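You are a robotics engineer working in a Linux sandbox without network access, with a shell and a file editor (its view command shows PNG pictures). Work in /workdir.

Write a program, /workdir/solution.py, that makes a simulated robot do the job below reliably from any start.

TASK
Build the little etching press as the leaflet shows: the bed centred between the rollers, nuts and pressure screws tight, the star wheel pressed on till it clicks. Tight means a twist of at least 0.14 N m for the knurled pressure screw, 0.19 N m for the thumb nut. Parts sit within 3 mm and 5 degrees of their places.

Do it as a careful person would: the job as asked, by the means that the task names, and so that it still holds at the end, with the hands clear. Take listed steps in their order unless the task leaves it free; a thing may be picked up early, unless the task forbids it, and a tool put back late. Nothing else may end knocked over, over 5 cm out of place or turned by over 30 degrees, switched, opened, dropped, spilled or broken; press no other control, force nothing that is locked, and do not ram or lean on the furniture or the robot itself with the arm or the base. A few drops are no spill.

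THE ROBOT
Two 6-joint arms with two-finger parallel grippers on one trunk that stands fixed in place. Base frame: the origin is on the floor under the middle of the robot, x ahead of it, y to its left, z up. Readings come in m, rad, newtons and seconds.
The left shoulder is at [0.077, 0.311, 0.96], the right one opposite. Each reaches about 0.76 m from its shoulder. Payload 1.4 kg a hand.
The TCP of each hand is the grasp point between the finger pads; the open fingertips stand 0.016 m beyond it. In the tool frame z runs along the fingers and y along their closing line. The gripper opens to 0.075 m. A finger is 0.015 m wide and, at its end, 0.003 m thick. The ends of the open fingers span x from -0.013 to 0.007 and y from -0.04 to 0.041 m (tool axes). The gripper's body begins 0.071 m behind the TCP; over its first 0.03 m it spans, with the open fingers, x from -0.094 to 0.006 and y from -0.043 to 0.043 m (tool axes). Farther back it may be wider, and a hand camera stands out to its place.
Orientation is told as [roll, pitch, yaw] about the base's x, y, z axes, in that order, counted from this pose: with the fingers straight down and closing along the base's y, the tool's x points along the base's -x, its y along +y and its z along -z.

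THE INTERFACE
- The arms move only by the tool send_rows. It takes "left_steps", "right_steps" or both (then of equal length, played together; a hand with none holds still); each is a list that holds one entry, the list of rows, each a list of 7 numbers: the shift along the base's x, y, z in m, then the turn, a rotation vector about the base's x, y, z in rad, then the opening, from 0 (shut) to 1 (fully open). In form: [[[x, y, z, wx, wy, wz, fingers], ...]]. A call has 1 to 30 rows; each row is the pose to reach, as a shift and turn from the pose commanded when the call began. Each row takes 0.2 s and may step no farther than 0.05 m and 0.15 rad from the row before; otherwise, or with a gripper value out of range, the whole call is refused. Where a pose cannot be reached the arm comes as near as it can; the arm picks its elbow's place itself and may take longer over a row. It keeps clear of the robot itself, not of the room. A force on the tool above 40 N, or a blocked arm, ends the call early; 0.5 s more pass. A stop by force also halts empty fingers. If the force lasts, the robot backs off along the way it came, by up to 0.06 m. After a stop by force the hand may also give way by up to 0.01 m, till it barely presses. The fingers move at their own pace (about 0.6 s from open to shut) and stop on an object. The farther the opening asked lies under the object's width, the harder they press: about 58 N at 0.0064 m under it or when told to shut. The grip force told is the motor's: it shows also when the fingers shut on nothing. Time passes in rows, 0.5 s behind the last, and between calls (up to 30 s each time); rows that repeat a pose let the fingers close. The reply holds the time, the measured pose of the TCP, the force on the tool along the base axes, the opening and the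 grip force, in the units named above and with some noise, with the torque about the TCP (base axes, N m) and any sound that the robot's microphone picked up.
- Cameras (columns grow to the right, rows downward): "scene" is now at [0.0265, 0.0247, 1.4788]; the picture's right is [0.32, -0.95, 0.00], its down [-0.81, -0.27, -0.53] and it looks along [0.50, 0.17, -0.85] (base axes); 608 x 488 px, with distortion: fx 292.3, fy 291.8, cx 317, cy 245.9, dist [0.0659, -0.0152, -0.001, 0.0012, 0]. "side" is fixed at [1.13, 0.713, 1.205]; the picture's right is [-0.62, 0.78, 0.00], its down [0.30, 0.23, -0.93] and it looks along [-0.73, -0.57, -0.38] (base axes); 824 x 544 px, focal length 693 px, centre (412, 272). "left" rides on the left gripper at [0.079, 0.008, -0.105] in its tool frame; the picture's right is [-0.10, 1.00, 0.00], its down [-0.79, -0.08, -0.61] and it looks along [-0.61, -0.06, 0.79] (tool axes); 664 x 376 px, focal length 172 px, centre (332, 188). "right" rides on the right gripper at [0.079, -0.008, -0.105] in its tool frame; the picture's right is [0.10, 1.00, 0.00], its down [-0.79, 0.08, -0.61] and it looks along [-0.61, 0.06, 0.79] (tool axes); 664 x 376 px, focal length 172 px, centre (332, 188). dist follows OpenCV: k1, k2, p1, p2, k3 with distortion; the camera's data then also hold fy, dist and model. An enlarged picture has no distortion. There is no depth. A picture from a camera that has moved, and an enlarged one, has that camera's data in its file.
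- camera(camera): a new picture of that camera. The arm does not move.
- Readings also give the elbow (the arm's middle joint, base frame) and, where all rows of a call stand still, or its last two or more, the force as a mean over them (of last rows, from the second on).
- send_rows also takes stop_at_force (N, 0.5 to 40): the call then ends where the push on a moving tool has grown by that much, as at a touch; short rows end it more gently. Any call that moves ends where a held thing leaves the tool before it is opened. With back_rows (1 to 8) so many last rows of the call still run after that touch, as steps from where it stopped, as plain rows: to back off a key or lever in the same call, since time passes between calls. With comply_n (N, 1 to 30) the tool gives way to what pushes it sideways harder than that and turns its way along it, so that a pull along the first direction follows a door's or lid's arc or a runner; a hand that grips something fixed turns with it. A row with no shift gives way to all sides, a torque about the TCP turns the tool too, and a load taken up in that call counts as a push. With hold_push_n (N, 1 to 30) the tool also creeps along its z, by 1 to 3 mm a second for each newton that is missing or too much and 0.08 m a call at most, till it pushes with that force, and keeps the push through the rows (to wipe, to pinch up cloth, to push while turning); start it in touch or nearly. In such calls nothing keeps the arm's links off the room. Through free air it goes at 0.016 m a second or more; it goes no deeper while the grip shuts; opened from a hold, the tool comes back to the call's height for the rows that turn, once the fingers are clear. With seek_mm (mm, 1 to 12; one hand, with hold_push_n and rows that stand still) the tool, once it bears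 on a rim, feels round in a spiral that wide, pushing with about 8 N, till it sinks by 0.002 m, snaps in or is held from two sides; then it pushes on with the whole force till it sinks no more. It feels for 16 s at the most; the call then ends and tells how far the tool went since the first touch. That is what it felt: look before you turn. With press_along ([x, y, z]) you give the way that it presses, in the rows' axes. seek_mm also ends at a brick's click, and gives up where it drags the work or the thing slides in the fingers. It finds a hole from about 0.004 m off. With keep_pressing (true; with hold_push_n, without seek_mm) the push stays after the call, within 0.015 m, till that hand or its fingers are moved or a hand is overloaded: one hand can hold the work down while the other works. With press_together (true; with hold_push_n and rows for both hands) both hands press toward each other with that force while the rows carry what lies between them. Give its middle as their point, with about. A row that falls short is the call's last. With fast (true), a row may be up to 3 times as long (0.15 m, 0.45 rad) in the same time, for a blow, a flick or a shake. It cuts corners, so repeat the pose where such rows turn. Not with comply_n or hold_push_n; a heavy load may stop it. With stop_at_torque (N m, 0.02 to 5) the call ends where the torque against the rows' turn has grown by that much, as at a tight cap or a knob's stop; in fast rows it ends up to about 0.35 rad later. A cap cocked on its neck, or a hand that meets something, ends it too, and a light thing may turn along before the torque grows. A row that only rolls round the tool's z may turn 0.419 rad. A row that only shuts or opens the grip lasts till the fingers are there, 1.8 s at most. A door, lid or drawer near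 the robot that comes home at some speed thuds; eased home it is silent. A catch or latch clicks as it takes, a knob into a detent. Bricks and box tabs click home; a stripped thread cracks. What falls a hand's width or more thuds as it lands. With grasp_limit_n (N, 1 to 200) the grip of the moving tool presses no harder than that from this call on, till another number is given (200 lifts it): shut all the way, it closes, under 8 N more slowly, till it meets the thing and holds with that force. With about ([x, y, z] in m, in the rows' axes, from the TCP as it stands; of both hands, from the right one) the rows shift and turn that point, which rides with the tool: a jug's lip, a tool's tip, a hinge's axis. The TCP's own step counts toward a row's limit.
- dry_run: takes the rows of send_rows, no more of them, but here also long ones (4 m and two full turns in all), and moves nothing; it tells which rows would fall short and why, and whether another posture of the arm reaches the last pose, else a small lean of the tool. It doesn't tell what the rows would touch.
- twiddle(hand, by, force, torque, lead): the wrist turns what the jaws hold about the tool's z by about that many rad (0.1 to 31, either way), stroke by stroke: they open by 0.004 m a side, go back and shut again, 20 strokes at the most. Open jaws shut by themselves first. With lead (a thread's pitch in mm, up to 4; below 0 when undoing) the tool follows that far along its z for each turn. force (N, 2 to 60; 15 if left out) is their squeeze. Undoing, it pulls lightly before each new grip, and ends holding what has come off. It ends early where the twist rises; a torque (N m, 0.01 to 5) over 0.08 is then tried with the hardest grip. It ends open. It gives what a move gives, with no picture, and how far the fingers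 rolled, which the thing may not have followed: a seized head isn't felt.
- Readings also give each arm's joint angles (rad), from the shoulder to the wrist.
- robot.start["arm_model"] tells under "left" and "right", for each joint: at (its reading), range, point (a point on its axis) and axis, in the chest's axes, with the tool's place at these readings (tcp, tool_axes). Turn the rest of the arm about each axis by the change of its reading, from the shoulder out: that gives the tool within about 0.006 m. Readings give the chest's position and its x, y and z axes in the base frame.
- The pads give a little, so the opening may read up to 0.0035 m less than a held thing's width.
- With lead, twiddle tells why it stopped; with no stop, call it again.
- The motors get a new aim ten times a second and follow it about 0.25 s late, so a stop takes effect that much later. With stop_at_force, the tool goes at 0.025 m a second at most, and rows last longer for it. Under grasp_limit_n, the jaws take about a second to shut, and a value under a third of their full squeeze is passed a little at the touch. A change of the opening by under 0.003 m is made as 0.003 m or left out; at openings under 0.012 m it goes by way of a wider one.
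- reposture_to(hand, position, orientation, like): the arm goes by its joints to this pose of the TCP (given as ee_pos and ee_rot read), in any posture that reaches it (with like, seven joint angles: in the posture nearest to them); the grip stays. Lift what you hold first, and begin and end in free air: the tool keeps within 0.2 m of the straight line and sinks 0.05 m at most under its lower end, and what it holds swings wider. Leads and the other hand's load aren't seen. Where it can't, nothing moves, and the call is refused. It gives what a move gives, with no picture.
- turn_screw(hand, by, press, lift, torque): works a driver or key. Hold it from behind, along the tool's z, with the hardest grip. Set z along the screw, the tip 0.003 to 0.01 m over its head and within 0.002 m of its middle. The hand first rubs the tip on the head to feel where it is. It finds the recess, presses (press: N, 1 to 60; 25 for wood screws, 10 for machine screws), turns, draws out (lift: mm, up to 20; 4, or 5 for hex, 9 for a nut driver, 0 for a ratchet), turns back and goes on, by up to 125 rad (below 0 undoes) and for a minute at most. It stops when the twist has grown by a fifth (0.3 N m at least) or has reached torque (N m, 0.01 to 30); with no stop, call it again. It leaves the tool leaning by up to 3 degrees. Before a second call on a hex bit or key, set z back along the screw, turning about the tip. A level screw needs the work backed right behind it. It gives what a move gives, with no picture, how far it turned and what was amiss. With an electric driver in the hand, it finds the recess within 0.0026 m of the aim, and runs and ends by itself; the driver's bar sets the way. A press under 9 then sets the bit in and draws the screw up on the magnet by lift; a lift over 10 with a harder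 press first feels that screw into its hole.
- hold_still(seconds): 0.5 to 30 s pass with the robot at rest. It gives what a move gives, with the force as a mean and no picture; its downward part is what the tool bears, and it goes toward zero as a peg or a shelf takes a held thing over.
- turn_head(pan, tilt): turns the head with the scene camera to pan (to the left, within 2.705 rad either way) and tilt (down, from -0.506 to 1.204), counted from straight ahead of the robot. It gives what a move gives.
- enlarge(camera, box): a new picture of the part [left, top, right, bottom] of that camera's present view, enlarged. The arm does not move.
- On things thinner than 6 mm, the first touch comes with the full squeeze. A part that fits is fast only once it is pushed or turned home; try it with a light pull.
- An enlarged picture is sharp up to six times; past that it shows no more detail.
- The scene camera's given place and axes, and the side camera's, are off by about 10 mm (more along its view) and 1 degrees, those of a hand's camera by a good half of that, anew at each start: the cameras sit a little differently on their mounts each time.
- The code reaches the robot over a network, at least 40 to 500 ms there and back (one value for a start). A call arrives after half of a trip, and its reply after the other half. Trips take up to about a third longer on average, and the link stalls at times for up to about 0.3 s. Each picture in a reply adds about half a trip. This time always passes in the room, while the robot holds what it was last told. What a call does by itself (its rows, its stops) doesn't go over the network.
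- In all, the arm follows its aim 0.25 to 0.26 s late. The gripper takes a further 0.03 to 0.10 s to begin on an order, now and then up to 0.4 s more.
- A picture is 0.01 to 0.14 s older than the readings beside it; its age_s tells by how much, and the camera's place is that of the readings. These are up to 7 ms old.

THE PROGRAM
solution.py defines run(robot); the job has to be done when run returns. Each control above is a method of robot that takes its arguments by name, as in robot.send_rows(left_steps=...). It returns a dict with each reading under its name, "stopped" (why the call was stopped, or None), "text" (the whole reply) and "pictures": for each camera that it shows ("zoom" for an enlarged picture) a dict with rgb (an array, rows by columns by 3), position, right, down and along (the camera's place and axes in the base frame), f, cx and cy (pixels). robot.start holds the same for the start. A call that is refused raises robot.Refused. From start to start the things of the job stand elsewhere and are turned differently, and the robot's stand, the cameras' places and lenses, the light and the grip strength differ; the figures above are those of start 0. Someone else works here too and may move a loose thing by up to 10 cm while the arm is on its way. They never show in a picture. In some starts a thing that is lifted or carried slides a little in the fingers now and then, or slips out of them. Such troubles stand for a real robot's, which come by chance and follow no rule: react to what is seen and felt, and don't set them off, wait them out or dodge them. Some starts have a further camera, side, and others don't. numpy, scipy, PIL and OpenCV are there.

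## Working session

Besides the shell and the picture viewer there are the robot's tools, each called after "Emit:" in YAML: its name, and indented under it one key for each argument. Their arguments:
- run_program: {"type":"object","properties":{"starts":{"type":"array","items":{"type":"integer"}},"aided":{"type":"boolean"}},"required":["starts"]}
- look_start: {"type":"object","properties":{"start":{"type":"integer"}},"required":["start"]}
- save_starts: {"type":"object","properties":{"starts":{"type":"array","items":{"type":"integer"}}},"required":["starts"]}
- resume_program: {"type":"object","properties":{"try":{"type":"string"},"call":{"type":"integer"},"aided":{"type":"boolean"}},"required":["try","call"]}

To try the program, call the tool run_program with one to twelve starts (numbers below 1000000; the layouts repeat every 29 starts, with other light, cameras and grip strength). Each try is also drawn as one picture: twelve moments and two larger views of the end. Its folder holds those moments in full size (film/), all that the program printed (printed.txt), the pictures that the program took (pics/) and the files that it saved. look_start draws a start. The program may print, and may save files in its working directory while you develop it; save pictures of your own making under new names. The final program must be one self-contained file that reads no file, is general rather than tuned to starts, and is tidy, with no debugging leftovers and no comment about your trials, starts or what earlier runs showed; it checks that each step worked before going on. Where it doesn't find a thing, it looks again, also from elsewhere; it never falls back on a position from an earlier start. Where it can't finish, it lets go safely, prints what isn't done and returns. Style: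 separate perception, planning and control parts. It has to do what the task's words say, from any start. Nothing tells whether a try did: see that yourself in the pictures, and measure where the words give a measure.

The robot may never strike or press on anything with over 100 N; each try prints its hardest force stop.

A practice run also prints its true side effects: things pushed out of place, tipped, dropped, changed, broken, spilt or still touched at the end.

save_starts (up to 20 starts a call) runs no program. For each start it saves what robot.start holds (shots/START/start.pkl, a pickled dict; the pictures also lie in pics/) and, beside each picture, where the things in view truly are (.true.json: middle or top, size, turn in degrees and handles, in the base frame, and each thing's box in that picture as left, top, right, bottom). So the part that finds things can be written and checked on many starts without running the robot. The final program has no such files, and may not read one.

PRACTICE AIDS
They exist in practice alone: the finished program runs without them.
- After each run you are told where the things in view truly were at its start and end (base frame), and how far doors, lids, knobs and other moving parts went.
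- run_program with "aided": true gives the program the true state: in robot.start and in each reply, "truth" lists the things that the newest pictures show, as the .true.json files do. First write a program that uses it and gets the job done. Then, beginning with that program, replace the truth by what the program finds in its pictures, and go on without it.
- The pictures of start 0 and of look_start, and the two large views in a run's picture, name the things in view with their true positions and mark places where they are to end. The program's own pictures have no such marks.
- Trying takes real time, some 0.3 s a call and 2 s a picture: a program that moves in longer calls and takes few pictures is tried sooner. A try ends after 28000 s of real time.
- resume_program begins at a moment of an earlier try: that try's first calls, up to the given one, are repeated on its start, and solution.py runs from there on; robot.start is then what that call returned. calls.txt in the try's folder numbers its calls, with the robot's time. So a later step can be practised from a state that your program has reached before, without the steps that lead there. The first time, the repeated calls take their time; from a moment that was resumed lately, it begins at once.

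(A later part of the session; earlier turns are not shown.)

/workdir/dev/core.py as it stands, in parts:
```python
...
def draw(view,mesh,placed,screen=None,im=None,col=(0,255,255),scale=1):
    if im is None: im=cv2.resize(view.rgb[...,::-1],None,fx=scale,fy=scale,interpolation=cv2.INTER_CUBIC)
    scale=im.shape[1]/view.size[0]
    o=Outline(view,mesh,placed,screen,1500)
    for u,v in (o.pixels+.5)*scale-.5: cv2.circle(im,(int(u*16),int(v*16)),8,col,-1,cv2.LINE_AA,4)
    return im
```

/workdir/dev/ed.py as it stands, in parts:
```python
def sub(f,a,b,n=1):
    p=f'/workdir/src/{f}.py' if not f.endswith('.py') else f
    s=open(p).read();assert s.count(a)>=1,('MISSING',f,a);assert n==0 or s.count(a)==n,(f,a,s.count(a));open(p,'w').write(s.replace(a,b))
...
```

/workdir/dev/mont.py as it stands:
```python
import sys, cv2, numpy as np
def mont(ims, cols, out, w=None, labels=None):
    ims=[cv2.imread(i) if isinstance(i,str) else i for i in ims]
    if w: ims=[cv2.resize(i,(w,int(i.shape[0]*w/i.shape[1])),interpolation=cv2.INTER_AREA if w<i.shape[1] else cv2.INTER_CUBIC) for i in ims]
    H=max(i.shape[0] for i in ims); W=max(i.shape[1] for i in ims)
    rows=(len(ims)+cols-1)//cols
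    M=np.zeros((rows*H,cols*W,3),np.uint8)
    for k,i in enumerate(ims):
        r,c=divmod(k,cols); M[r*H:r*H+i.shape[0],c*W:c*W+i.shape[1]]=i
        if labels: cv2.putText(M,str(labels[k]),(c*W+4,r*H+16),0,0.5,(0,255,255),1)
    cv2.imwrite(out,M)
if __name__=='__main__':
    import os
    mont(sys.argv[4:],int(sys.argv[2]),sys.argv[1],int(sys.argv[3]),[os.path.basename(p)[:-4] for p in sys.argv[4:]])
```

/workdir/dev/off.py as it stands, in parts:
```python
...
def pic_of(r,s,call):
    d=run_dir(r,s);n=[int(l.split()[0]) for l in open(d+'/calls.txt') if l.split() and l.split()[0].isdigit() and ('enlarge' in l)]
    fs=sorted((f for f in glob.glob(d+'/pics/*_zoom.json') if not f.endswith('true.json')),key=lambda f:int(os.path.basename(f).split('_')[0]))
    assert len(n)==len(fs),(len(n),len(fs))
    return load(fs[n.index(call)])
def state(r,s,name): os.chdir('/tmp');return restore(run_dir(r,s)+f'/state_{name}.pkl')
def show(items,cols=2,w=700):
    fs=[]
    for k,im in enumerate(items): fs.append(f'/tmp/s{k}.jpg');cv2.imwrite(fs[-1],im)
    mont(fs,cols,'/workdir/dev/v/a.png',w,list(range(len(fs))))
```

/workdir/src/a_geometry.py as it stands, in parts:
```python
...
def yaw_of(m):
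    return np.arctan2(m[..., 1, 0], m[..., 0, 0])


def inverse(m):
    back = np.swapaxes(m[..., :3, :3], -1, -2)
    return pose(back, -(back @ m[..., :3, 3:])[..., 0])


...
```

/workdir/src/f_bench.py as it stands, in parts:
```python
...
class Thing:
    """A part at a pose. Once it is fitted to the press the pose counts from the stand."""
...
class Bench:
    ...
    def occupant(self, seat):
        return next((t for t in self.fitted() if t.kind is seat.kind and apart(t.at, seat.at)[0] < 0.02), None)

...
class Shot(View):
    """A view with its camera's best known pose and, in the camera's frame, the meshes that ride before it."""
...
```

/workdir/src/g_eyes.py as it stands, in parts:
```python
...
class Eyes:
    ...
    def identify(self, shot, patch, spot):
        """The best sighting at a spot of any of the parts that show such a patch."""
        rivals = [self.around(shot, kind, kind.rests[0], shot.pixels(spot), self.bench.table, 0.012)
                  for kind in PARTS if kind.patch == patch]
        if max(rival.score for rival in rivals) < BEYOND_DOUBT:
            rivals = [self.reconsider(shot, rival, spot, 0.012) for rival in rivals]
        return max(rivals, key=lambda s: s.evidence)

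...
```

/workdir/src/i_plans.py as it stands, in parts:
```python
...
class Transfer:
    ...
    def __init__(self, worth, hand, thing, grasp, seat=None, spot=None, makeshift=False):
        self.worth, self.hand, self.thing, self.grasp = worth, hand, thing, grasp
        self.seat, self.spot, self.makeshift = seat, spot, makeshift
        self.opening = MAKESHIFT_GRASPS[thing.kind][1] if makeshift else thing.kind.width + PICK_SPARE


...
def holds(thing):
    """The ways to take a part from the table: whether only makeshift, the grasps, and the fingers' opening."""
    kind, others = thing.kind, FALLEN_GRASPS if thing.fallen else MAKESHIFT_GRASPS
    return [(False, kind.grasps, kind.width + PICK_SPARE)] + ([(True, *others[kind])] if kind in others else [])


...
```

```bash
cd /workdir; cat src/m_threads.py src/n_wheel.py; cat dev/harness.py dev/core.py dev/ed.py dev/lg.sh
```

```text
# ======================================================================================
# Control: nuts and screws. The wrist can't stand over them, so the whole hand swings about the thread.
# ======================================================================================
class Thread:
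    """In mm the pitch, how far over its seat the thread takes hold, and from where on it surely hasn't; tight in N m."""

    def __init__(self, pitch, catch, amiss, tight):
        self.pitch, self.catch, self.amiss, self.tight = pitch / 1000, catch / 1000, amiss / 1000, tight


THREADS = {NUT: Thread(1.0, 6.2, 8, 0.19), SCREW: Thread(1.25, 6.7, 10, 0.14)}
QUICK_STEP, TURN_STEP, SLOW_STEP = 0.28, 0.2, 0.13
FIRST_TURN, HOLDING_TURN, SEATED = 45 * DEG, 20 * DEG, 0.001
TURN_GRIP, RESISTANCE = 36, 0.1
FEELING_REACH, IN_THE_MOUTH, THREAD_PLAY = 0.003, 0.0027, 0.0018


def dip_onto_thread(worker, arm, seat, turn, stand):
    """Lets the held nut or screw down from just over its thread, and bears on it lightly."""
    point = arm.grip[:3, 3]
    goal = arm.dipped(arm.tool, point, worker.height(arm, seat, stand) - seat.entry + 0.004)
    for force in (0, 1.5, 3):
        if worker.height(arm, seat, stand) > max(THREADS[seat.kind].catch, seat.entry - 0.003):
            arm.press(goal, point, -force * EZ)
            log('dip', force, rel(arm, seat, turn, stand), arm.force)


def feel_for_thread(worker, arm, seat, stand):
    """Draws the held part to and fro over the thread's end until it sinks in or is held from the sides.

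    Gives the stand's pose and whether it came to that."""
    point, deep, off = arm.grip[:3, 3], worker.depthward(arm), worker.offset(arm, seat, stand)
    over = moved(arm.tool, deep * (off @ deep) / 2 - off * [1, 1, 0] - 0.001 * EZ)
    for way in (-deep, deep)[::1 if off @ deep > 0 else -1] * 2:
        if off[2] < seat.entry - IN_THE_MOUTH:
            break
        arm.press(moved(over, FEELING_REACH * way), point, 2 * (way - EZ), 6)
        stand = worker.sight(arm, seat, stand)
        before, off = off, worker.offset(arm, seat, stand)
        log('felt', (off * 1000).round(1), arm.force)
        if norm((off - before)[:2]) < THREAD_PLAY and norm(off[:2]) < FEELING_REACH:
            return stand, True
    return stand, off[2] < seat.entry - IN_THE_MOUTH


def sink_to_thread(worker, arm, seat, turn, stand):
    """Lets a part that is on its stud or in its hole down to where the thread begins; tells whether it got there."""
    thread = THREADS[seat.kind]
    for force in (1.5, 3):
        if worker.height(arm, seat, stand) > thread.amiss - 0.0008:
            goal = moved(stand @ seat.at @ turn @ inverse(arm.grip), (thread.catch - 0.001) * EZ)
            arm.press(goal, arm.grip[:3, 3], -force * EZ)
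            stand = worker.sight(arm, seat, stand)
            log('sink', rel(arm, seat, turn, stand), arm.force)
    return worker.height(arm, seat, stand) < thread.amiss


def start_thread(worker, arm):
    """Gives the held part a part of a turn; tells whether there was room for enough of it to take hold."""
    point, yaw = arm.grip[:3, 3], heading(arm.tool)
    at = pose(position=apply(arm.tool, point))
    stroke = Stroke(worker.bench, arm.chain, arm.held, at, 0, (inverse(pose(rot_z(yaw), at[:3, 3])) @ arm.tool)[None])
    if not (stroke.worth and stroke.end < yaw < stroke.begin + 0.2):
        return False
    postures = arm.chain.joints(stroke.tools(at, swing(yaw, max(stroke.end, yaw - FIRST_TURN), SLOW_STEP)))
    arm.follow(postures, lead=np.array([arm.bend(q, point, -3 * EZ) for q in postures]), free=False)
    log('first turn', (yaw - stroke.end) / DEG)
    return yaw - stroke.end > HOLDING_TURN


def stands_pull(arm):
    """Whether the held part stays down under a light pull."""
    point, before = arm.grip[:3, 3], arm.tool
    arm.press(moved(before, 0.004 * EZ), point, 3 * EZ)
    rise = apply(arm.tool, point)[2] - apply(before, point)[2]
    log('pull', rise * 1000, arm.force)
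    return rise < 0.005


def put_on_thread(worker, arm, seat, for_good=True):
    """Stands the held nut or screw on its thread and lets it go; for good, it first gets a part of a turn."""
    thread, turn = THREADS[seat.kind], worker.bring(arm, seat)
    stand = worker.seen_stand(arm)
    for aside in worker.asides(arm):
        stand = worker.line_up(arm, seat, turn, stand, aside)
        dip_onto_thread(worker, arm, seat, turn, stand)
        stand = worker.sight(arm, seat, stand)
        log('seen', rel(arm, seat, turn, stand))
        stand, found = feel_for_thread(worker, arm, seat, stand)
        if found and sink_to_thread(worker, arm, seat, turn, stand) and not (for_good and start_thread(worker, arm)):
            break
        if for_good and stands_pull(arm):
            break
        worker.draw_back(arm, seat, stand)
    else:
        raise Mishap(f"the {seat.kind.name} does not find its thread")
    thing = worker.release(arm, TURN_HOVER * EZ)
    thing.at, thing.fitted = moved(seat.at if for_good else stand @ seat.at, thread.catch * EZ), for_good
    truth(worker, arm, seat, 'released')


class Turner:
    """Runs down and tightens a nut or a screw that is on its thread, with the hand that swings best there."""

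    def __init__(self, worker, thing, seat):
        self.worker, self.thing, self.seat, self.thread = worker, thing, seat, THREADS[thing.kind]
        self.at = worker.bench.stand @ thing.at
        self.stroke = max((Stroke(worker.bench, chain, thing, self.at, self.height, thing.kind.grasps)
                           for chain in worker.chains.values()), key=lambda stroke: stroke.worth)
        if not self.stroke.worth:
            raise Mishap(f"no hand can turn the {thing.kind.name}")
        self.arm, self.opening = worker.arms[self.stroke.hand], thing.kind.width + TURN_SPARE + 0.002
        self.middle, self.span = (self.stroke.begin + self.stroke.end) / 2, self.stroke.begin - self.stroke.end
        self.idle, self.deeper = [0.06], 0.0
        log('stroke', self.arm.hand, self.stroke.begin/DEG, self.stroke.end/DEG, math.acos(-self.stroke.grasp[2,2])/DEG)

    @property
    def height(self):
        return max(self.thing.at[2, 3] - self.seat.at[2, 3], 0)

    @property
    def barely_on(self):
        return self.height > self.thread.catch - 0.7 * self.thread.pitch

    def look(self, stand=None):
        """Measures where the part is, trusting its distance little; given the stand, how far it is over its seat."""
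        kind, eyes = self.thing.kind, self.worker.eyes
        shot = eyes.shot_of(self.arm, kind, moved(self.at, -0.004 * EZ), 0.012)
        seen = eyes.closely(shot, kind.mesh, self.at, variances([0.0015, 0.0015, 0.003], [0.01, 0.01, 0.001]),
                            shot.screen(self.worker.bench, kind, self.at, [self.thing]), 0.008)
        if seen is None or not eyes.coloured(shot, kind, seen):
            return False
        sight = unit(apply(seen, kind.solids[0][0][:3, 3]) - shot.camera[:3, 3])
        if stand is None:
            self.at = pose(self.at[:3, :3], seen[:3, 3] + 0.6 * sight * (sight @ (self.at - seen)[:3, 3]))
            return True
        nearby = eyes.stand_nearby(shot, stand)
        home = (stand if nearby is None else nearby) @ self.seat.at
        upward = EZ - 0.9 * sight * sight[2]
        height = upward @ (seen - home)[:3, 3] / upward[2]
        self.at, self.thing.at = moved(home, height * EZ), moved(self.seat.at, height * EZ)
        log('height', (apply(inverse(home), seen[:3, 3]) * 1000).round(1), height * 1000)
        return apart(seen, self.at)[0] < 0.008

    def inspect(self):
        """With the hand over the part, measures how far that still has to go."""
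        arm = self.arm
        arm.set_fingers(self.opening)
        if apart(arm.tool, self.at)[0] < 0.06:
            arm.straight(moved(arm.tool, TURN_HOVER * EZ), 0.012)
        self.worker.travel(arm, arm.chain.joints(moved(self.stroke.tools(self.at, self.middle), TURN_HOVER * EZ)))
        stand = self.worker.seen_stand(arm)
        self.at = stand @ self.thing.at
        if not self.look(stand):
            self.worker.bench.things.remove(self.thing)
            raise Mishap(f"the {self.thing.kind.name} is not on its thread")

    def swing_back(self, yaw):
        """Opens the fingers, swings the hand back to a heading and notes how deep the part lies between them."""
        arm = self.arm
        now = self.middle + wrap(heading(arm.tool) - self.middle)
        back = arm.chain.joints(self.stroke.tools(self.at, swing(now, yaw, QUICK_STEP)))
        arm.follow([arm.q, arm.q, *back], self.opening, fast=True)
        log('  back', ((apply(arm.tool, PINCH) - apply(self.stroke.tools(self.at, yaw), PINCH)) * 1000).round(1))
        self.look()
        arm.settle(self.stroke.tools(self.at, yaw), PINCH, slackness((3, 3, 2.5), (4, 4, 15)), 2)
        self.deeper = (apply(arm.tool, PINCH) - self.at[:3, 3]) @ rot_z(yaw)[:, 0]

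    def turn(self, begin, end, grip):
        """Grips and turns; returns the twist beyond that of a free turn, or None if the fingers slid off."""
        arm, slowly = self.arm, self.barely_on
        tools = self.stroke.tools(self.at, swing(begin, end, SLOW_STEP if slowly else TURN_STEP), self.deeper)
        forth = [arm.q] * (3 if arm.opening else 0) + list(arm.chain.joints(tools))
        push = np.array([arm.bend(q, PINCH, -2 * EZ * slowly) for q in forth])
        ran = arm.follow(forth, 0.0, push, free=False, fast=True, grasp_limit_n=grip)
        astray = apply(arm.tool, PINCH) - apply(tools[-1], PINCH)
        log('  forth', (begin - end) / DEG, (astray * 1000).round(1), 'F', arm.force, 'M', arm.moment[2], 'w %.4f' % arm.width, arm.reply[arm.hand + '_grasp_force'], 'h %.1f' % (self.height * 1000))
        truth(self.worker, arm, self.seat, 'turn' if self.height > 0.0003 else 'stop')
        drop = min(self.thread.pitch * (begin - end) / (2 * math.pi), self.height)
        self.at, self.thing.at = moved(self.at, -drop * EZ), moved(self.thing.at, -drop * EZ)
        if not ran or arm.width < self.thing.kind.width - 0.004 or norm(astray[:2]) > 0.009:
            return None
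        twist = arm.moment[2] - np.median(self.idle)
        if twist < RESISTANCE:
            self.idle.append(arm.moment[2])
        return twist

    def turn_until(self, wanted, yaws, grip=TURN_GRIP):
        """One stroke with halts at the headings; tells whether the twist was reached, or gives None."""
        self.swing_back(yaws[0])
        for begin, end in zip(yaws, yaws[1:]):
            twist = self.turn(begin, end, grip)
            if twist is None or twist > wanted:
                return None if twist is None else True
        return False

    def run_down(self):
        """Long strokes, near the seat bit by bit; tells whether the part then resists."""
        a_stroke = self.thread.pitch * self.span / (2 * math.pi)
        for _ in range(int((1.1 * self.height + 0.001) / a_stroke) + 1):
            bits = 1 if self.height > a_stroke + 0.0003 else int(self.span / (35 * DEG)) + 1
            resists = self.turn_until(RESISTANCE, np.linspace(self.stroke.begin, self.stroke.end, bits + 1))
            if resists is not False:
                return bool(resists) or self.height < SEATED
        return False

    def tighten(self):
        """Winds the wrist up in small steps; tells whether the twist got safely over the tight one."""
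        yaws = self.middle + np.linspace(1, -1, 8) * min(0.2, self.span / 2)
        return any(self.turn_until(self.thread.tight + 0.07, yaws, grip) for grip in (40, 45, 50))

    def work(self):
        tight = 0
        for _ in range(8):
            self.inspect()
            if self.height < min(tight, 2.5) * SEATED:
                self.thing.at = self.seat.at
                return
            self.arm.straight(self.stroke.tools(self.at, self.middle), 0.01)
            tight = tight + 1 if self.run_down() and self.tighten() else 0
        raise Mishap(f"the {self.thing.kind.name} does not get tight")
# ======================================================================================
# Control: pushing. One hand pushes the star wheel on while the other holds the stand from the far side.
# ======================================================================================
WHEEL_PUSHES = (6, 12, 18, 24, 29, 34, 38, 42)
STAND_FRICTION, FLEX_A_NEWTON = 9, 0.0002


def clicks(arm):
    return "click" in arm.heard or "snap" in arm.heard


def lean_on_stand(worker, arm):
    """Brings the shut fingers to the stand's side; returns the tool's pose there, or None if that can't be."""
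    tool, out = brace(worker.bench, arm.chain), side_of(arm.hand) * worker.bench.stand[:3, 1]
    if tool is not None:
        worker.move(arm, arm.chain.joints(moved(tool, 0.035 * out)), 0.002)
        arm.straight(moved(tool, 0.008 * out), 0.01)
        arm.settle(moved(tool, 0.008 * out), FINGERTIP, slackness((2, 3, 2), (5, 5, 5)), 2)
        arm.press(moved(tool, -0.002 * out), FINGERTIP, -2 * out, 5)
        log('brace', (apply(inverse(worker.bench.stand), apply(arm.tool, FINGERTIP)) * 1000).round(1), arm.force, tool[:3, 2])
    return tool


def slide_stand(worker, goal):
    """Slides the stand sideways to a pose, bit by bit and with no more force than that takes."""
    stand = worker.bench.stand
    way = apply(inverse(stand), goal[:3, 3])[1]
    if abs(way) < 0.005:
        return
    arm, along = worker.arms["left" if way < 0 else "right"], np.sign(way) * stand[:3, 1]
    worker.park_both()
    tool, force, gone = lean_on_stand(worker, arm), 5, 0.0
    if tool is None:
        raise Mishap("no hand can slide the stand")
    while gone - FLEX_A_NEWTON * force < abs(way) - 0.002 and force < 30:
        arm.press(moved(tool, (gone + 0.005) * along), FINGERTIP, force * along)
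        step = (apply(arm.tool, FINGERTIP) - apply(tool, FINGERTIP)) @ along - gone
        gone, force = gone + step, force + 1.5 * (step < 0.003) - 1.0 * (step > 0.008)
        log('slide', force, (apply(inverse(stand), apply(arm.tool, FINGERTIP)) * 1000).round(1), arm.force)
    gone -= FLEX_A_NEWTON * force
    arm.press(moved(tool, gone * along), FINGERTIP, np.zeros(3))
    arm.straight(moved(tool, (gone - 0.035) * along), 0.012)
    worker.calibration.doubt_stand([0.005, 0.005, 0, 0.04], moved(stand, gone * along))
    worker.look_round()
    log('slid', way, (pose_twist(inverse(stand) @ worker.bench.stand) * 1000).round(1))


def enter_wheel(worker, arm, seat, turn):
    """Slips the held wheel over the end of the shaft; returns the stand's pose as seen from there."""
    stand = worker.seen_stand(arm)
    for aside in worker.asides(arm):
        out = stand[:3, :3] @ seat.out
        stand = worker.line_up(arm, seat, turn, stand, aside - out * (aside @ out))
        truth(worker, arm, seat, 'before')
        goal = moved(arm.tool, (seat.entry - 0.007 - worker.height(arm, seat, stand)) * out)
        for force in (0, 3):
            arm.press(goal, arm.grip[:3, 3], -force * out, 4)
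            log('enter', force, rel(arm, seat, turn, stand), arm.force)
        stand = worker.sight(arm, seat, stand)
        log('seen', rel(arm, seat, turn, stand))
        truth(worker, arm, seat, 'entered')
        if worker.height(arm, seat, stand) < seat.entry - 0.004:
            return stand
        worker.draw_back(arm, seat, stand)
    raise Mishap("the star wheel does not find the shaft")


def push_wheel(arm, other, home, brace_tool, out):
    """Pushes harder and harder, with the other hand taking up the force; tells whether the wheel clicked."""
    point, clicked = arm.grip[:3, 3], clicks(arm)
    for force in WHEEL_PUSHES:
        if brace_tool is not None and force > STAND_FRICTION:
            other.press(brace_tool, FINGERTIP, (force - STAND_FRICTION) * out)
        ran = arm.press(home, point, -force * out, 4, hold=2)
        log('push', force, (pose_twist(inverse(home @ arm.grip) @ arm.tool @ arm.grip) * 1000).round(1), arm.force, other.force, arm.heard)
        clicked = clicked or clicks(arm) or clicks(other)
        if clicked or not ran:
            break
    arm.press(home, point, -STAND_FRICTION * out)
    if brace_tool is not None:
        other.press(brace_tool, FINGERTIP, np.zeros(3))
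    arm.press(home, point, np.zeros(3))
    return clicked


def press_wheel_on(worker, arm, seat):
    """Pushes the held wheel onto the shaft until it clicks."""
    other = next(a for a in worker.arms.values() if a is not arm)
    turn = worker.bring(arm, seat)
    brace_tool = lean_on_stand(worker, other)
    out = worker.bench.stand[:3, :3] @ seat.out
    try:
        stand = enter_wheel(worker, arm, seat, turn)
        for _ in range(3):
            if push_wheel(arm, other, stand @ seat.at @ turn @ inverse(arm.grip), brace_tool, out):
                break
            stand = worker.sight(arm, seat, worker.seen_stand(arm))
        else:
            if worker.height(arm, seat, stand) > 0.002:
                worker.draw_back(arm, seat, stand)
                raise Mishap("the star wheel does not click")
            print("the star wheel is seen to be home, but no click was heard")
    finally:
        if brace_tool is not None:
            other.straight(moved(brace_tool, -0.035 * out), 0.012)
    thing = worker.release(arm, 0.035 * out)
    thing.at, thing.fitted = seat.at, True
    truth(worker, arm, seat, 'released')
"""dev only: logging of fits, state snapshots for resume_program"""
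import core,os,pickle,io,time,json,sys
from core import *
LOG=[None];N=[0];T0=time.time();ROBOT=[None]
def log(*a):
    if a==(None,): return
    if LOG[0] is None: LOG[0]=open('log.txt','a')
    r=ROBOT[0]
    print(f'[{r.calls if r else 0:4d} {r.t if r else 0:6.1f} {time.time()-T0:4.0f}]',*[np.round(x,2).tolist() if isinstance(x,np.ndarray) else f'{x:.3f}' if isinstance(x,float) else x for x in a],file=LOG[0],flush=True)
core.log=log
SEEN={}
def watch(T):
    for t in T:
        if t['name'] in ('press stand','press bed'):
            v=np.r_[np.array(t['centre'])*1000,t['yaw']];o=SEEN.get(t['name'])
            if (o is None or np.abs(v-o).max()>1.5) and (t['name']=='press stand' or abs(v[2]-841)<2): log('MOVED',t['name'],v);SEEN[t['name']]=v
class Abort(BaseException): pass
class Counted:
    def __init__(s,r,calls=0): s._r=r;s.calls=calls;s.t=r.start.get('time_s',0);s.start=r.start;s.Refused=r.Refused;s.truth=r.start.get('truth')
    def __getattr__(s,n):
        f=getattr(s._r,n)
        def g(**k):
            out=f(**k);s.calls+=1;s.t=out.get('time_s',s.t)
            if out.get('truth') is not None: s.truth=out['truth'];watch(s.truth)
            if out.get('stopped'): log('STOP',out['stopped'])
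            for l in out.get('text','').split('\n') if n!='enlarge' else ():
                if l and not l.startswith(('left','right','time_s','chest','head pan')) and not out.get('stopped'): log('TEXT',l[:200])
            odd=[k for k in out if not k.startswith(('left','right','time_s','chest','head pan','text','pictures','stopped','truth'))]
            return out
        return g
def save(shot,mesh,placed,screen,tag,fit=None):
    os.makedirs('ov',exist_ok=True);N[0]+=1
    im=draw(shot,mesh,placed,screen);cv2.putText(im,tag,(4,im.shape[0]-8),0,.6,(255,255,255),2)
    cv2.imwrite(f'ov/{N[0]:04d}.jpg',im,[1,88]);return N[0]
_track=Eyes.track
def track(s,shot,mesh,predict,play,screen,sure=SURE):
    before=predict(s.calibration.state);f=_track(s,shot,mesh,predict,play,screen,sure)
    tag=f'{shot.name} {f.score:.2f} n{f.count} f{shot.f:.0f}'
    log('track',save(shot,mesh,f.placed,screen,tag),tag,'innov',(pose_twist(inverse(before)@f.placed)*1000).round(1),'resid',(pose_twist(inverse(predict(s.calibration.state))@f.placed)*1000).round(1));return f
Eyes.track=track
_lying=Eyes.lying
def lying(s,shot,kind,rest,guesses,radius,without=(),*a,**k):
    r=_lying(s,shot,kind,rest,guesses,radius,without,*a,**k)
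    if (shot.f>1000 or shot.name!='scene') and (r.score>.45 or len(guesses)<4 and not rest.turn.any()):
        tag=f'{shot.name} {kind.name} r{norm(rest.turn)/DEG:.0f} {r.score:.2f} e{r.evidence:.0f} f{shot.f:.0f}'
        log('lying',save(shot,kind.mesh,inverse(shot.camera)@r.at,shot.screen(s.bench,kind,r.at,without),tag),tag,(r.at[:3,3]*1000).round(1),'%.1f'%(yaw_of(r.at)/DEG))
    return r
Eyes.lying=lying
KINDS={k.name:k for k in PARTS+(STAND,HOLDER,CRADLE)}
SEATS=[s for g in LEAFLET for s in g]
def snapshot(obj,name):
    if name=='mishap': name+=str(ROBOT[0].calls);MISHAPS.append(len(obj.done))
    class P(pickle.Pickler):
        def persistent_id(s,o): return 'robot' if isinstance(o,Counted) else o.name if isinstance(o,Kind) else 'seat%d'%SEATS.index(o) if isinstance(o,Seat) else None
    with open(f'state_{name}.pkl','wb') as f: P(f).dump((ROBOT[0].calls,obj))
    log('SNAPSHOT',name,'call',ROBOT[0].calls)
    if MISHAPS.count(len(obj.done))>=3 or 'stop%s'%name in open('/workdir/dev/flags.txt').read().split(): raise Abort
MISHAPS=[]
def restore(path):
    class U(pickle.Unpickler):
        def persistent_load(s,i): return ROBOT[0] if i=='robot' else SEATS[int(i[4:])] if i.startswith('seat') else KINDS[i]
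    calls,obj=U(open(path,'rb')).load()
    if ROBOT[0]: ROBOT[0].calls=calls
    return obj
def wrap_robot(r): ROBOT[0]=Counted(r);return ROBOT[0]
def start_number(): return int(os.getcwd().split('start')[-1].split('_')[0])
def compare(bench):
    from layouts import layout
    L=layout(start_number());S=[m for k,m in L if k is STAND][0];W=S@inverse(bench.stand)
    log('stand err',(pose_twist(inverse(S)@bench.stand)*1000).round(1))
    for k,m in L:
        c=[W@t.at for t in bench.things if t.kind is k]
        if k is STAND: continue
        if not c: log('MISSING',k.name,m[:3,3]);continue
        a=min(c,key=lambda a:norm(apply(a,k.middle)-apply(m,k.middle)));log(' ',k.name,((apply(a,k.middle)-apply(m,k.middle))*1000).round(1),'%.1f'%(wrap(yaw_of(a)-yaw_of(m),math.pi)/DEG))
_closely=Eyes.closely
def closely(s,shot,mesh,at,spread,screen,radius):
    fits=[];_r=core.refine
    def refine(*a,**k): fits.append(_r(*a,**k));return fits[-1]
    core.refine=refine
    try: r=_closely(s,shot,mesh,at,spread,screen,radius)
    finally: core.refine=_r
    f=max(fits,key=lambda f:f.score);name=[k.name for k in KINDS.values() if k.mesh is mesh]
    tag=f'{shot.name} {name[0] if name else ""} {f.score:.2f} n{f.count} f{shot.f:.0f}'
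    log('close',save(shot,mesh,f.placed if r is None else inverse(shot.camera)@r,screen,tag),tag,None if r is None else (pose_twist(inverse(at)@r)*1000).round(1));return r
Eyes.closely=closely
def resumed():
    """the snapshot named in /workdir/dev/resume.txt, if this run begins later than time 0"""
    if ROBOT[0].start.get('time_s',0)<1: return None
    path=open('/workdir/dev/resume.txt').read().strip();log('RESUME',path);return restore(path)
_follow=Arm.follow
def follow(s,postures,opening=None,lead=0.0,free=True,hold=1,**o):
    q0=s.q;r=_follow(s,postures,opening,lead,free,hold,**o);f=lambda v:' '.join('%5.0f'%x for x in v*1000)
    with open('moves.txt','a') as F: print(ROBOT[0].calls,s.hand[0],len(postures),int(free),'q',f(s.q),'| step',f(postures[-1]-q0),'| err',f(s.q-postures[-1]),'| bias',f(s.bias),file=F)
    return r
Arm.follow=follow

def truth(w,arm,seat,tag):
    r=ROBOT[0]
    if r.start.get('truth') is None and r.truth is None or tag not in open('/workdir/dev/flags.txt').read().split(): return
    at=w.bench.stand@seat.at;w.eyes.shot_of(arm,seat.kind,at,.012)
    T=[t for t in (r.truth or []) if seat.kind.name.split()[-1] in t['name'] and norm(np.array(t['centre'])-apply(at,seat.kind.middle))<.04 and 'holder' not in t['name']]
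    log('TRUTH',tag,[(t['centre'],t['yaw'],t['tilt']) for t in T],'F',arm.force,'M',arm.moment,'w %.4f'%arm.width,arm.reply[arm.hand+'_grasp_force'])
core.truth=truth

def rel(arm,seat,turn,stand,h=0): return (pose_twist(inverse(stand@seat.at@shift(z=h))@arm.tool@arm.grip@inverse(turn))*1000).round(1)
core.rel=rel

core.snapshot=snapshot;core.compare=compare
def main(robot):
    robot=wrap_robot(robot);old=resumed()
    if old is not None:
        def init(s,r): s.__dict__.update(old.__dict__)
        core.Builder.__init__=init
    try:
        if 'exp' in open('/workdir/dev/flags.txt').read().split():
            import exp;return exp.main(old)
        core.run(robot)
    except Abort: log('ABORT')
    except Exception:
        import traceback;log(traceback.format_exc());raise
import glob as _g
for _f in ['_head']+sorted(__import__('os').path.basename(f)[:-3] for f in _g.glob('/workdir/src/[a-z]_*.py')):
    exec(compile(open(f'/workdir/src/{_f}.py').read(),f'/workdir/src/{_f}.py','exec'))
def draw(view,mesh,placed,screen=None,im=None,col=(0,255,255),scale=1):
    if im is None: im=cv2.resize(view.rgb[...,::-1],None,fx=scale,fy=scale,interpolation=cv2.INTER_CUBIC)
    scale=im.shape[1]/view.size[0]
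    o=Outline(view,mesh,placed,screen,1500)
    for u,v in (o.pixels+.5)*scale-.5: cv2.circle(im,(int(u*16),int(v*16)),8,col,-1,cv2.LINE_AA,4)
    return im
def sub(f,a,b,n=1):
    p=f'/workdir/src/{f}.py' if not f.endswith('.py') else f
    s=open(p).read();assert s.count(a)>=1,('MISSING',f,a);assert n==0 or s.count(a)==n,(f,a,s.count(a));open(p,'w').write(s.replace(a,b))
def block(f,start,end,b):
    """replace from the text start up to (not including) the text end"""
    p=f'/workdir/src/{f}.py' if not f.endswith('.py') else f
    s=open(p).read();assert s.count(start)==1,(f,start,s.count(start));i=s.index(start);j=len(s) if end is None else s.index(end,i+1)
    open(p,'w').write(s[:i]+b+s[j:])
#!/bin/bash
# lg.sh RUN START regex : compact log lines
d=$(ls -d /workdir/runs/$(printf %03d $((10#$1)))_start$2 | head -1)
sed 's/^\[ *\([0-9]*\) *\([0-9]*\)[.0-9]* *[0-9]*\]/\1 \2s/' $d/log.txt | grep -E "${3:-.}" | cut -c1-${4:-170}
```

```bash
cd /workdir/dev; python - <<'E'
from ed import *
sub('i_plans',"MAKESHIFT_GRASPS[thing.kind][1] if makeshift else thing.kind.width + PICK_SPARE","holds(thing)[makeshift][2]")
E
cat off.py; cat t11.py | head -30; ./lg.sh 41 23 'MISHAP|SNAP|ADDED|TRANSFER' | tail -20; ls ../runs/041_start23 | head -30; du -sh ../runs; df -h /workdir | tail -1
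```

```text
from harness import *;import glob
from PIL import Image
from mont import mont
class R: calls=0;t=0
ROBOT[0]=R()
def load(f):
    j=json.load(open(f));j['rgb']=np.array(Image.open(f[:-5]+'.png').convert('RGB'));return j
def run_dir(r,s): return f'/workdir/runs/{r:03d}_start{s}'
def pic_of(r,s,call):
    d=run_dir(r,s);n=[int(l.split()[0]) for l in open(d+'/calls.txt') if l.split() and l.split()[0].isdigit() and ('enlarge' in l)]
    fs=sorted((f for f in glob.glob(d+'/pics/*_zoom.json') if not f.endswith('true.json')),key=lambda f:int(os.path.basename(f).split('_')[0]))
    assert len(n)==len(fs),(len(n),len(fs))
    return load(fs[n.index(call)])
def state(r,s,name): os.chdir('/tmp');return restore(run_dir(r,s)+f'/state_{name}.pkl')
def show(items,cols=2,w=700):
    fs=[]
    for k,im in enumerate(items): fs.append(f'/tmp/s{k}.jpg');cv2.imwrite(fs[-1],im)
    mont(fs,cols,'/workdir/dev/v/a.png',w,list(range(len(fs))))
from off import *
for call in (125,126):
    b=state(41,20,'mishap125');w=b.worker;arm=w.arms['left'];mount=w.calibration.mount('left');g=arm.grip
    harness_log=print;import harness;harness.log=print
    shot=Shot(pic_of(41,20,call),'left',w.calibration,[gripper_screen(arm.width).at(inverse(mount))]);t=time.time();print(w.eyes.in_hand(arm,shot),time.time()-t)
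82 108s TRANSFER long drive roller left 1.108  None tilt 25.000
114 156s SNAPSHOT 1 call 114
114 156s TRANSFER bed left 1.058  None tilt 5.000
147 199s SNAPSHOT 2 call 147
147 199s TRANSFER short pressure roller left 1.155  None tilt 24.814
177 245s SNAPSHOT 3 call 177
177 245s TRANSFER bearing block left 0.680  None tilt 15.000
179 251s MISHAP the bearing block is not where it was
179 251s SNAPSHOT mishap179 call 179
234 396s TRANSFER bearing block right 0.402 makeshift [0.38, 0.02] tilt 50.000
258 433s TRANSFER bearing block left 0.713  None tilt 10.000
293 481s SNAPSHOT 4 call 293
326 581s TRANSFER bearing block right 0.594  None tilt 50.000
330 594s MISHAP the bearing block is not where it was
330 594s SNAPSHOT mishap330 call 330
375 702s TRANSFER bearing block right 0.594  None tilt 50.000
379 715s MISHAP the bearing block is not where it was
379 715s SNAPSHOT mishap379 call 379
434 857s MISHAP no bearing block is in sight
434 857s SNAPSHOT mishap434 call 434
calls.txt
film
film.png
log.txt
moves.txt
ov
pics
printed.txt
solution.py
state_0.pkl
state_1.pkl
state_2.pkl
state_3.pkl
state_4.pkl
state_mishap179.pkl
state_mishap330.pkl
state_mishap379.pkl
state_mishap434.pkl
state_room.pkl
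3.6G	../runs
/dev/vda        252G  5.4G   76G   7% /
```

```bash
cd /workdir/dev; grep -n enlarge ../runs/041_start23/calls.txt | awk '$1+0>0' | sed -n '1,400p' | awk -F: '{print $2}' | awk '$1>=326 && $1<=434' | cut -c1-120 | head -70; ./lg.sh 41 23 'lying' | awk '$1>=326' | grep block | head -40
```

```text
326 581.9 s enlarge
330 594.7 s enlarge
334 602.1 s enlarge
335 602.3 s enlarge
336 602.4 s enlarge
337 602.6 s enlarge
338 604.0 s enlarge
339 604.3 s enlarge
340 604.6 s enlarge
341 605.0 s enlarge
342 605.3 s enlarge
343 605.6 s enlarge
345 610.6 s enlarge
348 621.6 s enlarge
351 632.9 s enlarge
353 636.1 s enlarge
356 646.7 s enlarge
359 657.9 s enlarge
362 668.0 s enlarge
365 675.2 s enlarge
369 686.4 s enlarge
374 702.1 s enlarge
375 702.4 s enlarge
379 715.1 s enlarge
383 722.5 s enlarge
384 722.8 s enlarge
385 722.9 s enlarge
386 723.0 s enlarge
387 724.4 s enlarge
388 724.7 s enlarge
389 725.0 s enlarge
390 725.4 s enlarge
391 725.6 s enlarge
393 730.8 s enlarge
396 741.6 s enlarge
399 751.4 s enlarge
402 759.5 s enlarge
405 770.1 s enlarge
408 781.2 s enlarge
411 791.4 s enlarge
414 798.5 s enlarge
418 809.2 s enlarge
422 822.6 s enlarge
423 823.1 s enlarge
426 832.9 s enlarge
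427 833.3 s enlarge
430 843.2 s enlarge
434 857.2 s enlarge
326 581s lying 146 left bearing block 0.59 e113 f940 [358.1, -85.8, 739.5] 39.5
330 594s lying 147 right bearing block 0.53 e37 f564 [352.9, -87.7, 738.3] 40.5
338 602s lying 149 scene bearing block 0.53 e26 f1801 [358.4, -83.9, 738.9] 48.5
339 602s lying 150 scene bearing block 0.56 e33 f1801 [358.4, -83.9, 738.9] 48.6
340 602s lying 151 scene bearing block 0.39 e-14 f1806 [602.6, 439.5, 738.9] -5.5
341 602s lying 152 scene bearing block 0.35 e-24 f1814 [623.7, 606.4, 738.7] 131.8
342 602s lying 153 scene bearing block 0.35 e-24 f1803 [602.4, 440.0, 738.9] -6.0
345 610s lying 155 left bearing block 0.52 e10 f603 [615.6, 160.5, 737.4] 11.6
353 636s lying 156 left bearing block 0.40 e-8 f350 [448.8, -52.7, 738.9] 29.1
356 646s lying 157 right bearing block 0.41 e-5 f335 [427.3, -155.5, 739.0] 140.6
359 657s lying 158 left bearing block 0.35 e-28 f367 [437.9, -158.4, 737.4] 151.8
359 657s lying 159 left bearing block 0.39 e-9 f367 [514.6, -253.1, 739.3] 6.6
359 657s lying 160 left bearing block 0.35 e-15 f367 [449.5, -275.8, 738.3] 174.3
362 667s lying 161 right bearing block 0.30 e-35 f318 [452.6, -286.4, 739.5] 144.1
362 667s lying 162 right bearing block 0.35 e-20 f318 [506.2, -268.4, 738.7] 90.3
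365 675s lying 163 left bearing block 0.43 e-3 f302 [615.5, 439.2, 738.1] 170.5
374 702s lying 164 left bearing block 0.61 e38 f288 [359.2, -84.5, 738.3] 40.1
375 702s lying 165 left bearing block 0.60 e116 f945 [358.1, -85.5, 739.3] 39.5
379 715s lying 166 right bearing block 0.53 e40 f569 [353.2, -87.2, 737.8] 39.7
387 722s lying 168 scene bearing block 0.54 e26 f1801 [358.3, -84.0, 739.0] 48.1
388 722s lying 169 scene bearing block 0.53 e26 f1803 [358.2, -84.3, 739.0] 48.1
389 722s lying 170 scene bearing block 0.35 e-23 f1803 [603.4, 441.2, 739.0] 159.2
390 722s lying 171 scene bearing block 0.34 e-24 f1812 [611.5, 603.0, 738.9] 135.6
402 759s lying 173 left bearing block 0.41 e-6 f352 [440.3, -52.9, 739.4] 122.9
405 770s lying 174 right bearing block 0.49 e6 f336 [427.4, -155.3, 739.4] 143.6
408 781s lying 175 left bearing block 0.35 e-30 f373 [437.3, -154.9, 739.0] 66.0
408 781s lying 176 left bearing block 0.39 e-13 f373 [517.2, -250.5, 739.2] 43.9
408 781s lying 177 left bearing block 0.37 e-13 f373 [445.9, -273.1, 738.9] 147.6
411 791s lying 178 right bearing block 0.29 e-42 f308 [440.6, -283.6, 738.8] 148.2
411 791s lying 179 right bearing block 0.36 e-20 f308 [504.4, -268.0, 738.4] 15.6
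422 822s lying 180 left bearing block 0.64 e36 f296 [358.1, -86.0, 740.0] 40.0
422 822s lying 181 left bearing block 0.45 e0 f296 [441.9, -279.6, 738.5] 100.6
422 822s lying 182 left bearing block 0.42 e-5 f296 [427.0, -162.3, 740.3] 44.5
422 822s lying 183 left bearing block 0.43 e-3 f296 [436.3, -70.3, 738.4] 110.3
422 822s lying 184 left bearing block 0.40 e-8 f296 [503.4, -255.7, 738.2] 63.5
423 822s lying 185 left bearing block 0.49 e27 f983 [357.2, -86.3, 741.7] 39.2
426 832s lying 186 right bearing block 0.57 e24 f283 [356.1, -86.0, 739.1] 45.9
426 832s lying 187 right bearing block 0.38 e-11 f283 [432.7, -70.4, 739.0] 103.1
426 832s lying 188 right bearing block 0.46 e1 f283 [424.2, -162.7, 738.5] 54.5
427 832s lying 189 right bearing block 0.48 e21 f1034 [355.7, -85.9, 739.6] 45.6
```

```bash
cd /workdir/dev; cat > t12.py <<'E'
from off import *
import harness
b=state(41,23,'mishap434');w=b.worker
for t in w.bench.things: t.rest=t.kind.rests[0]
ims=[]
for call,name in ((338,'scene'),(375,'left'),(379,'right'),(423,'left'),(427,'right'),(330,'right')):
    shot=Shot(pic_of(41,23,call),name,w.calibration,[]);t=time.time()
    s=w.eyes.identify(shot,BLOCK.patch,np.array([.358,-.085,.753]))
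    print(call,name,s.kind.name,s.rest.turn/DEG,round(s.score,2),round(s.evidence),(s.at[:3,3]*1000).round(1),round(yaw_of(s.at[:3,:3]@s.rest.axes.T)/DEG,1),round(time.time()-t,1))
    ims.append(draw(shot,s.kind.mesh,inverse(shot.camera)@s.at))
show(ims,3,500)
w.bench.things.append(Thing(s.kind,s.at,rest=s.rest))
seats=[x for x in LEAFLET[3] if not w.bench.occupant(x)]
for plan in (direct_transfer, staging_transfer, righting_transfer):
    t=time.time();r=plan(w.bench,w.chains,seats);print(plan.__name__,r and (r.hand,r.worth,r.makeshift,r.opening),time.time()-t)
E
python t12.py
```

```text
338 scene bearing block [ 0.  21.5  0. ] 0.87 127 [351.2 -90.5 740.4] 38.8 0.8
375 left bearing block [ 0.  21.5  0. ] 0.9 358 [350.9 -91.1 741.7] 38.7 0.7
379 right bearing block [ 0.  21.5  0. ] 0.89 147 [349.5 -90.5 739.2] 39.1 0.8
423 left bearing block [ 0.  21.5  0. ] 0.79 204 [350.3 -90.9 741.9] 38.6 0.8
427 right bearing block [ 0.  21.5  0. ] 0.87 290 [348.8 -92.4 740.1] 38.7 0.8
330 right bearing block [ 0.  21.5  0. ] 0.89 147 [349.6 -90.8 739.4] 39.0 0.8
direct_transfer ('right', np.float64(0.5943396709659131), False, 0.039) 0.06103825569152832
staging_transfer ('right', np.float64(0.7208178593806697), False, 0.039) 4.071298837661743
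righting_transfer ('left', np.float64(0.9998293299822156), True, 0.044) 2.327972173690796
```

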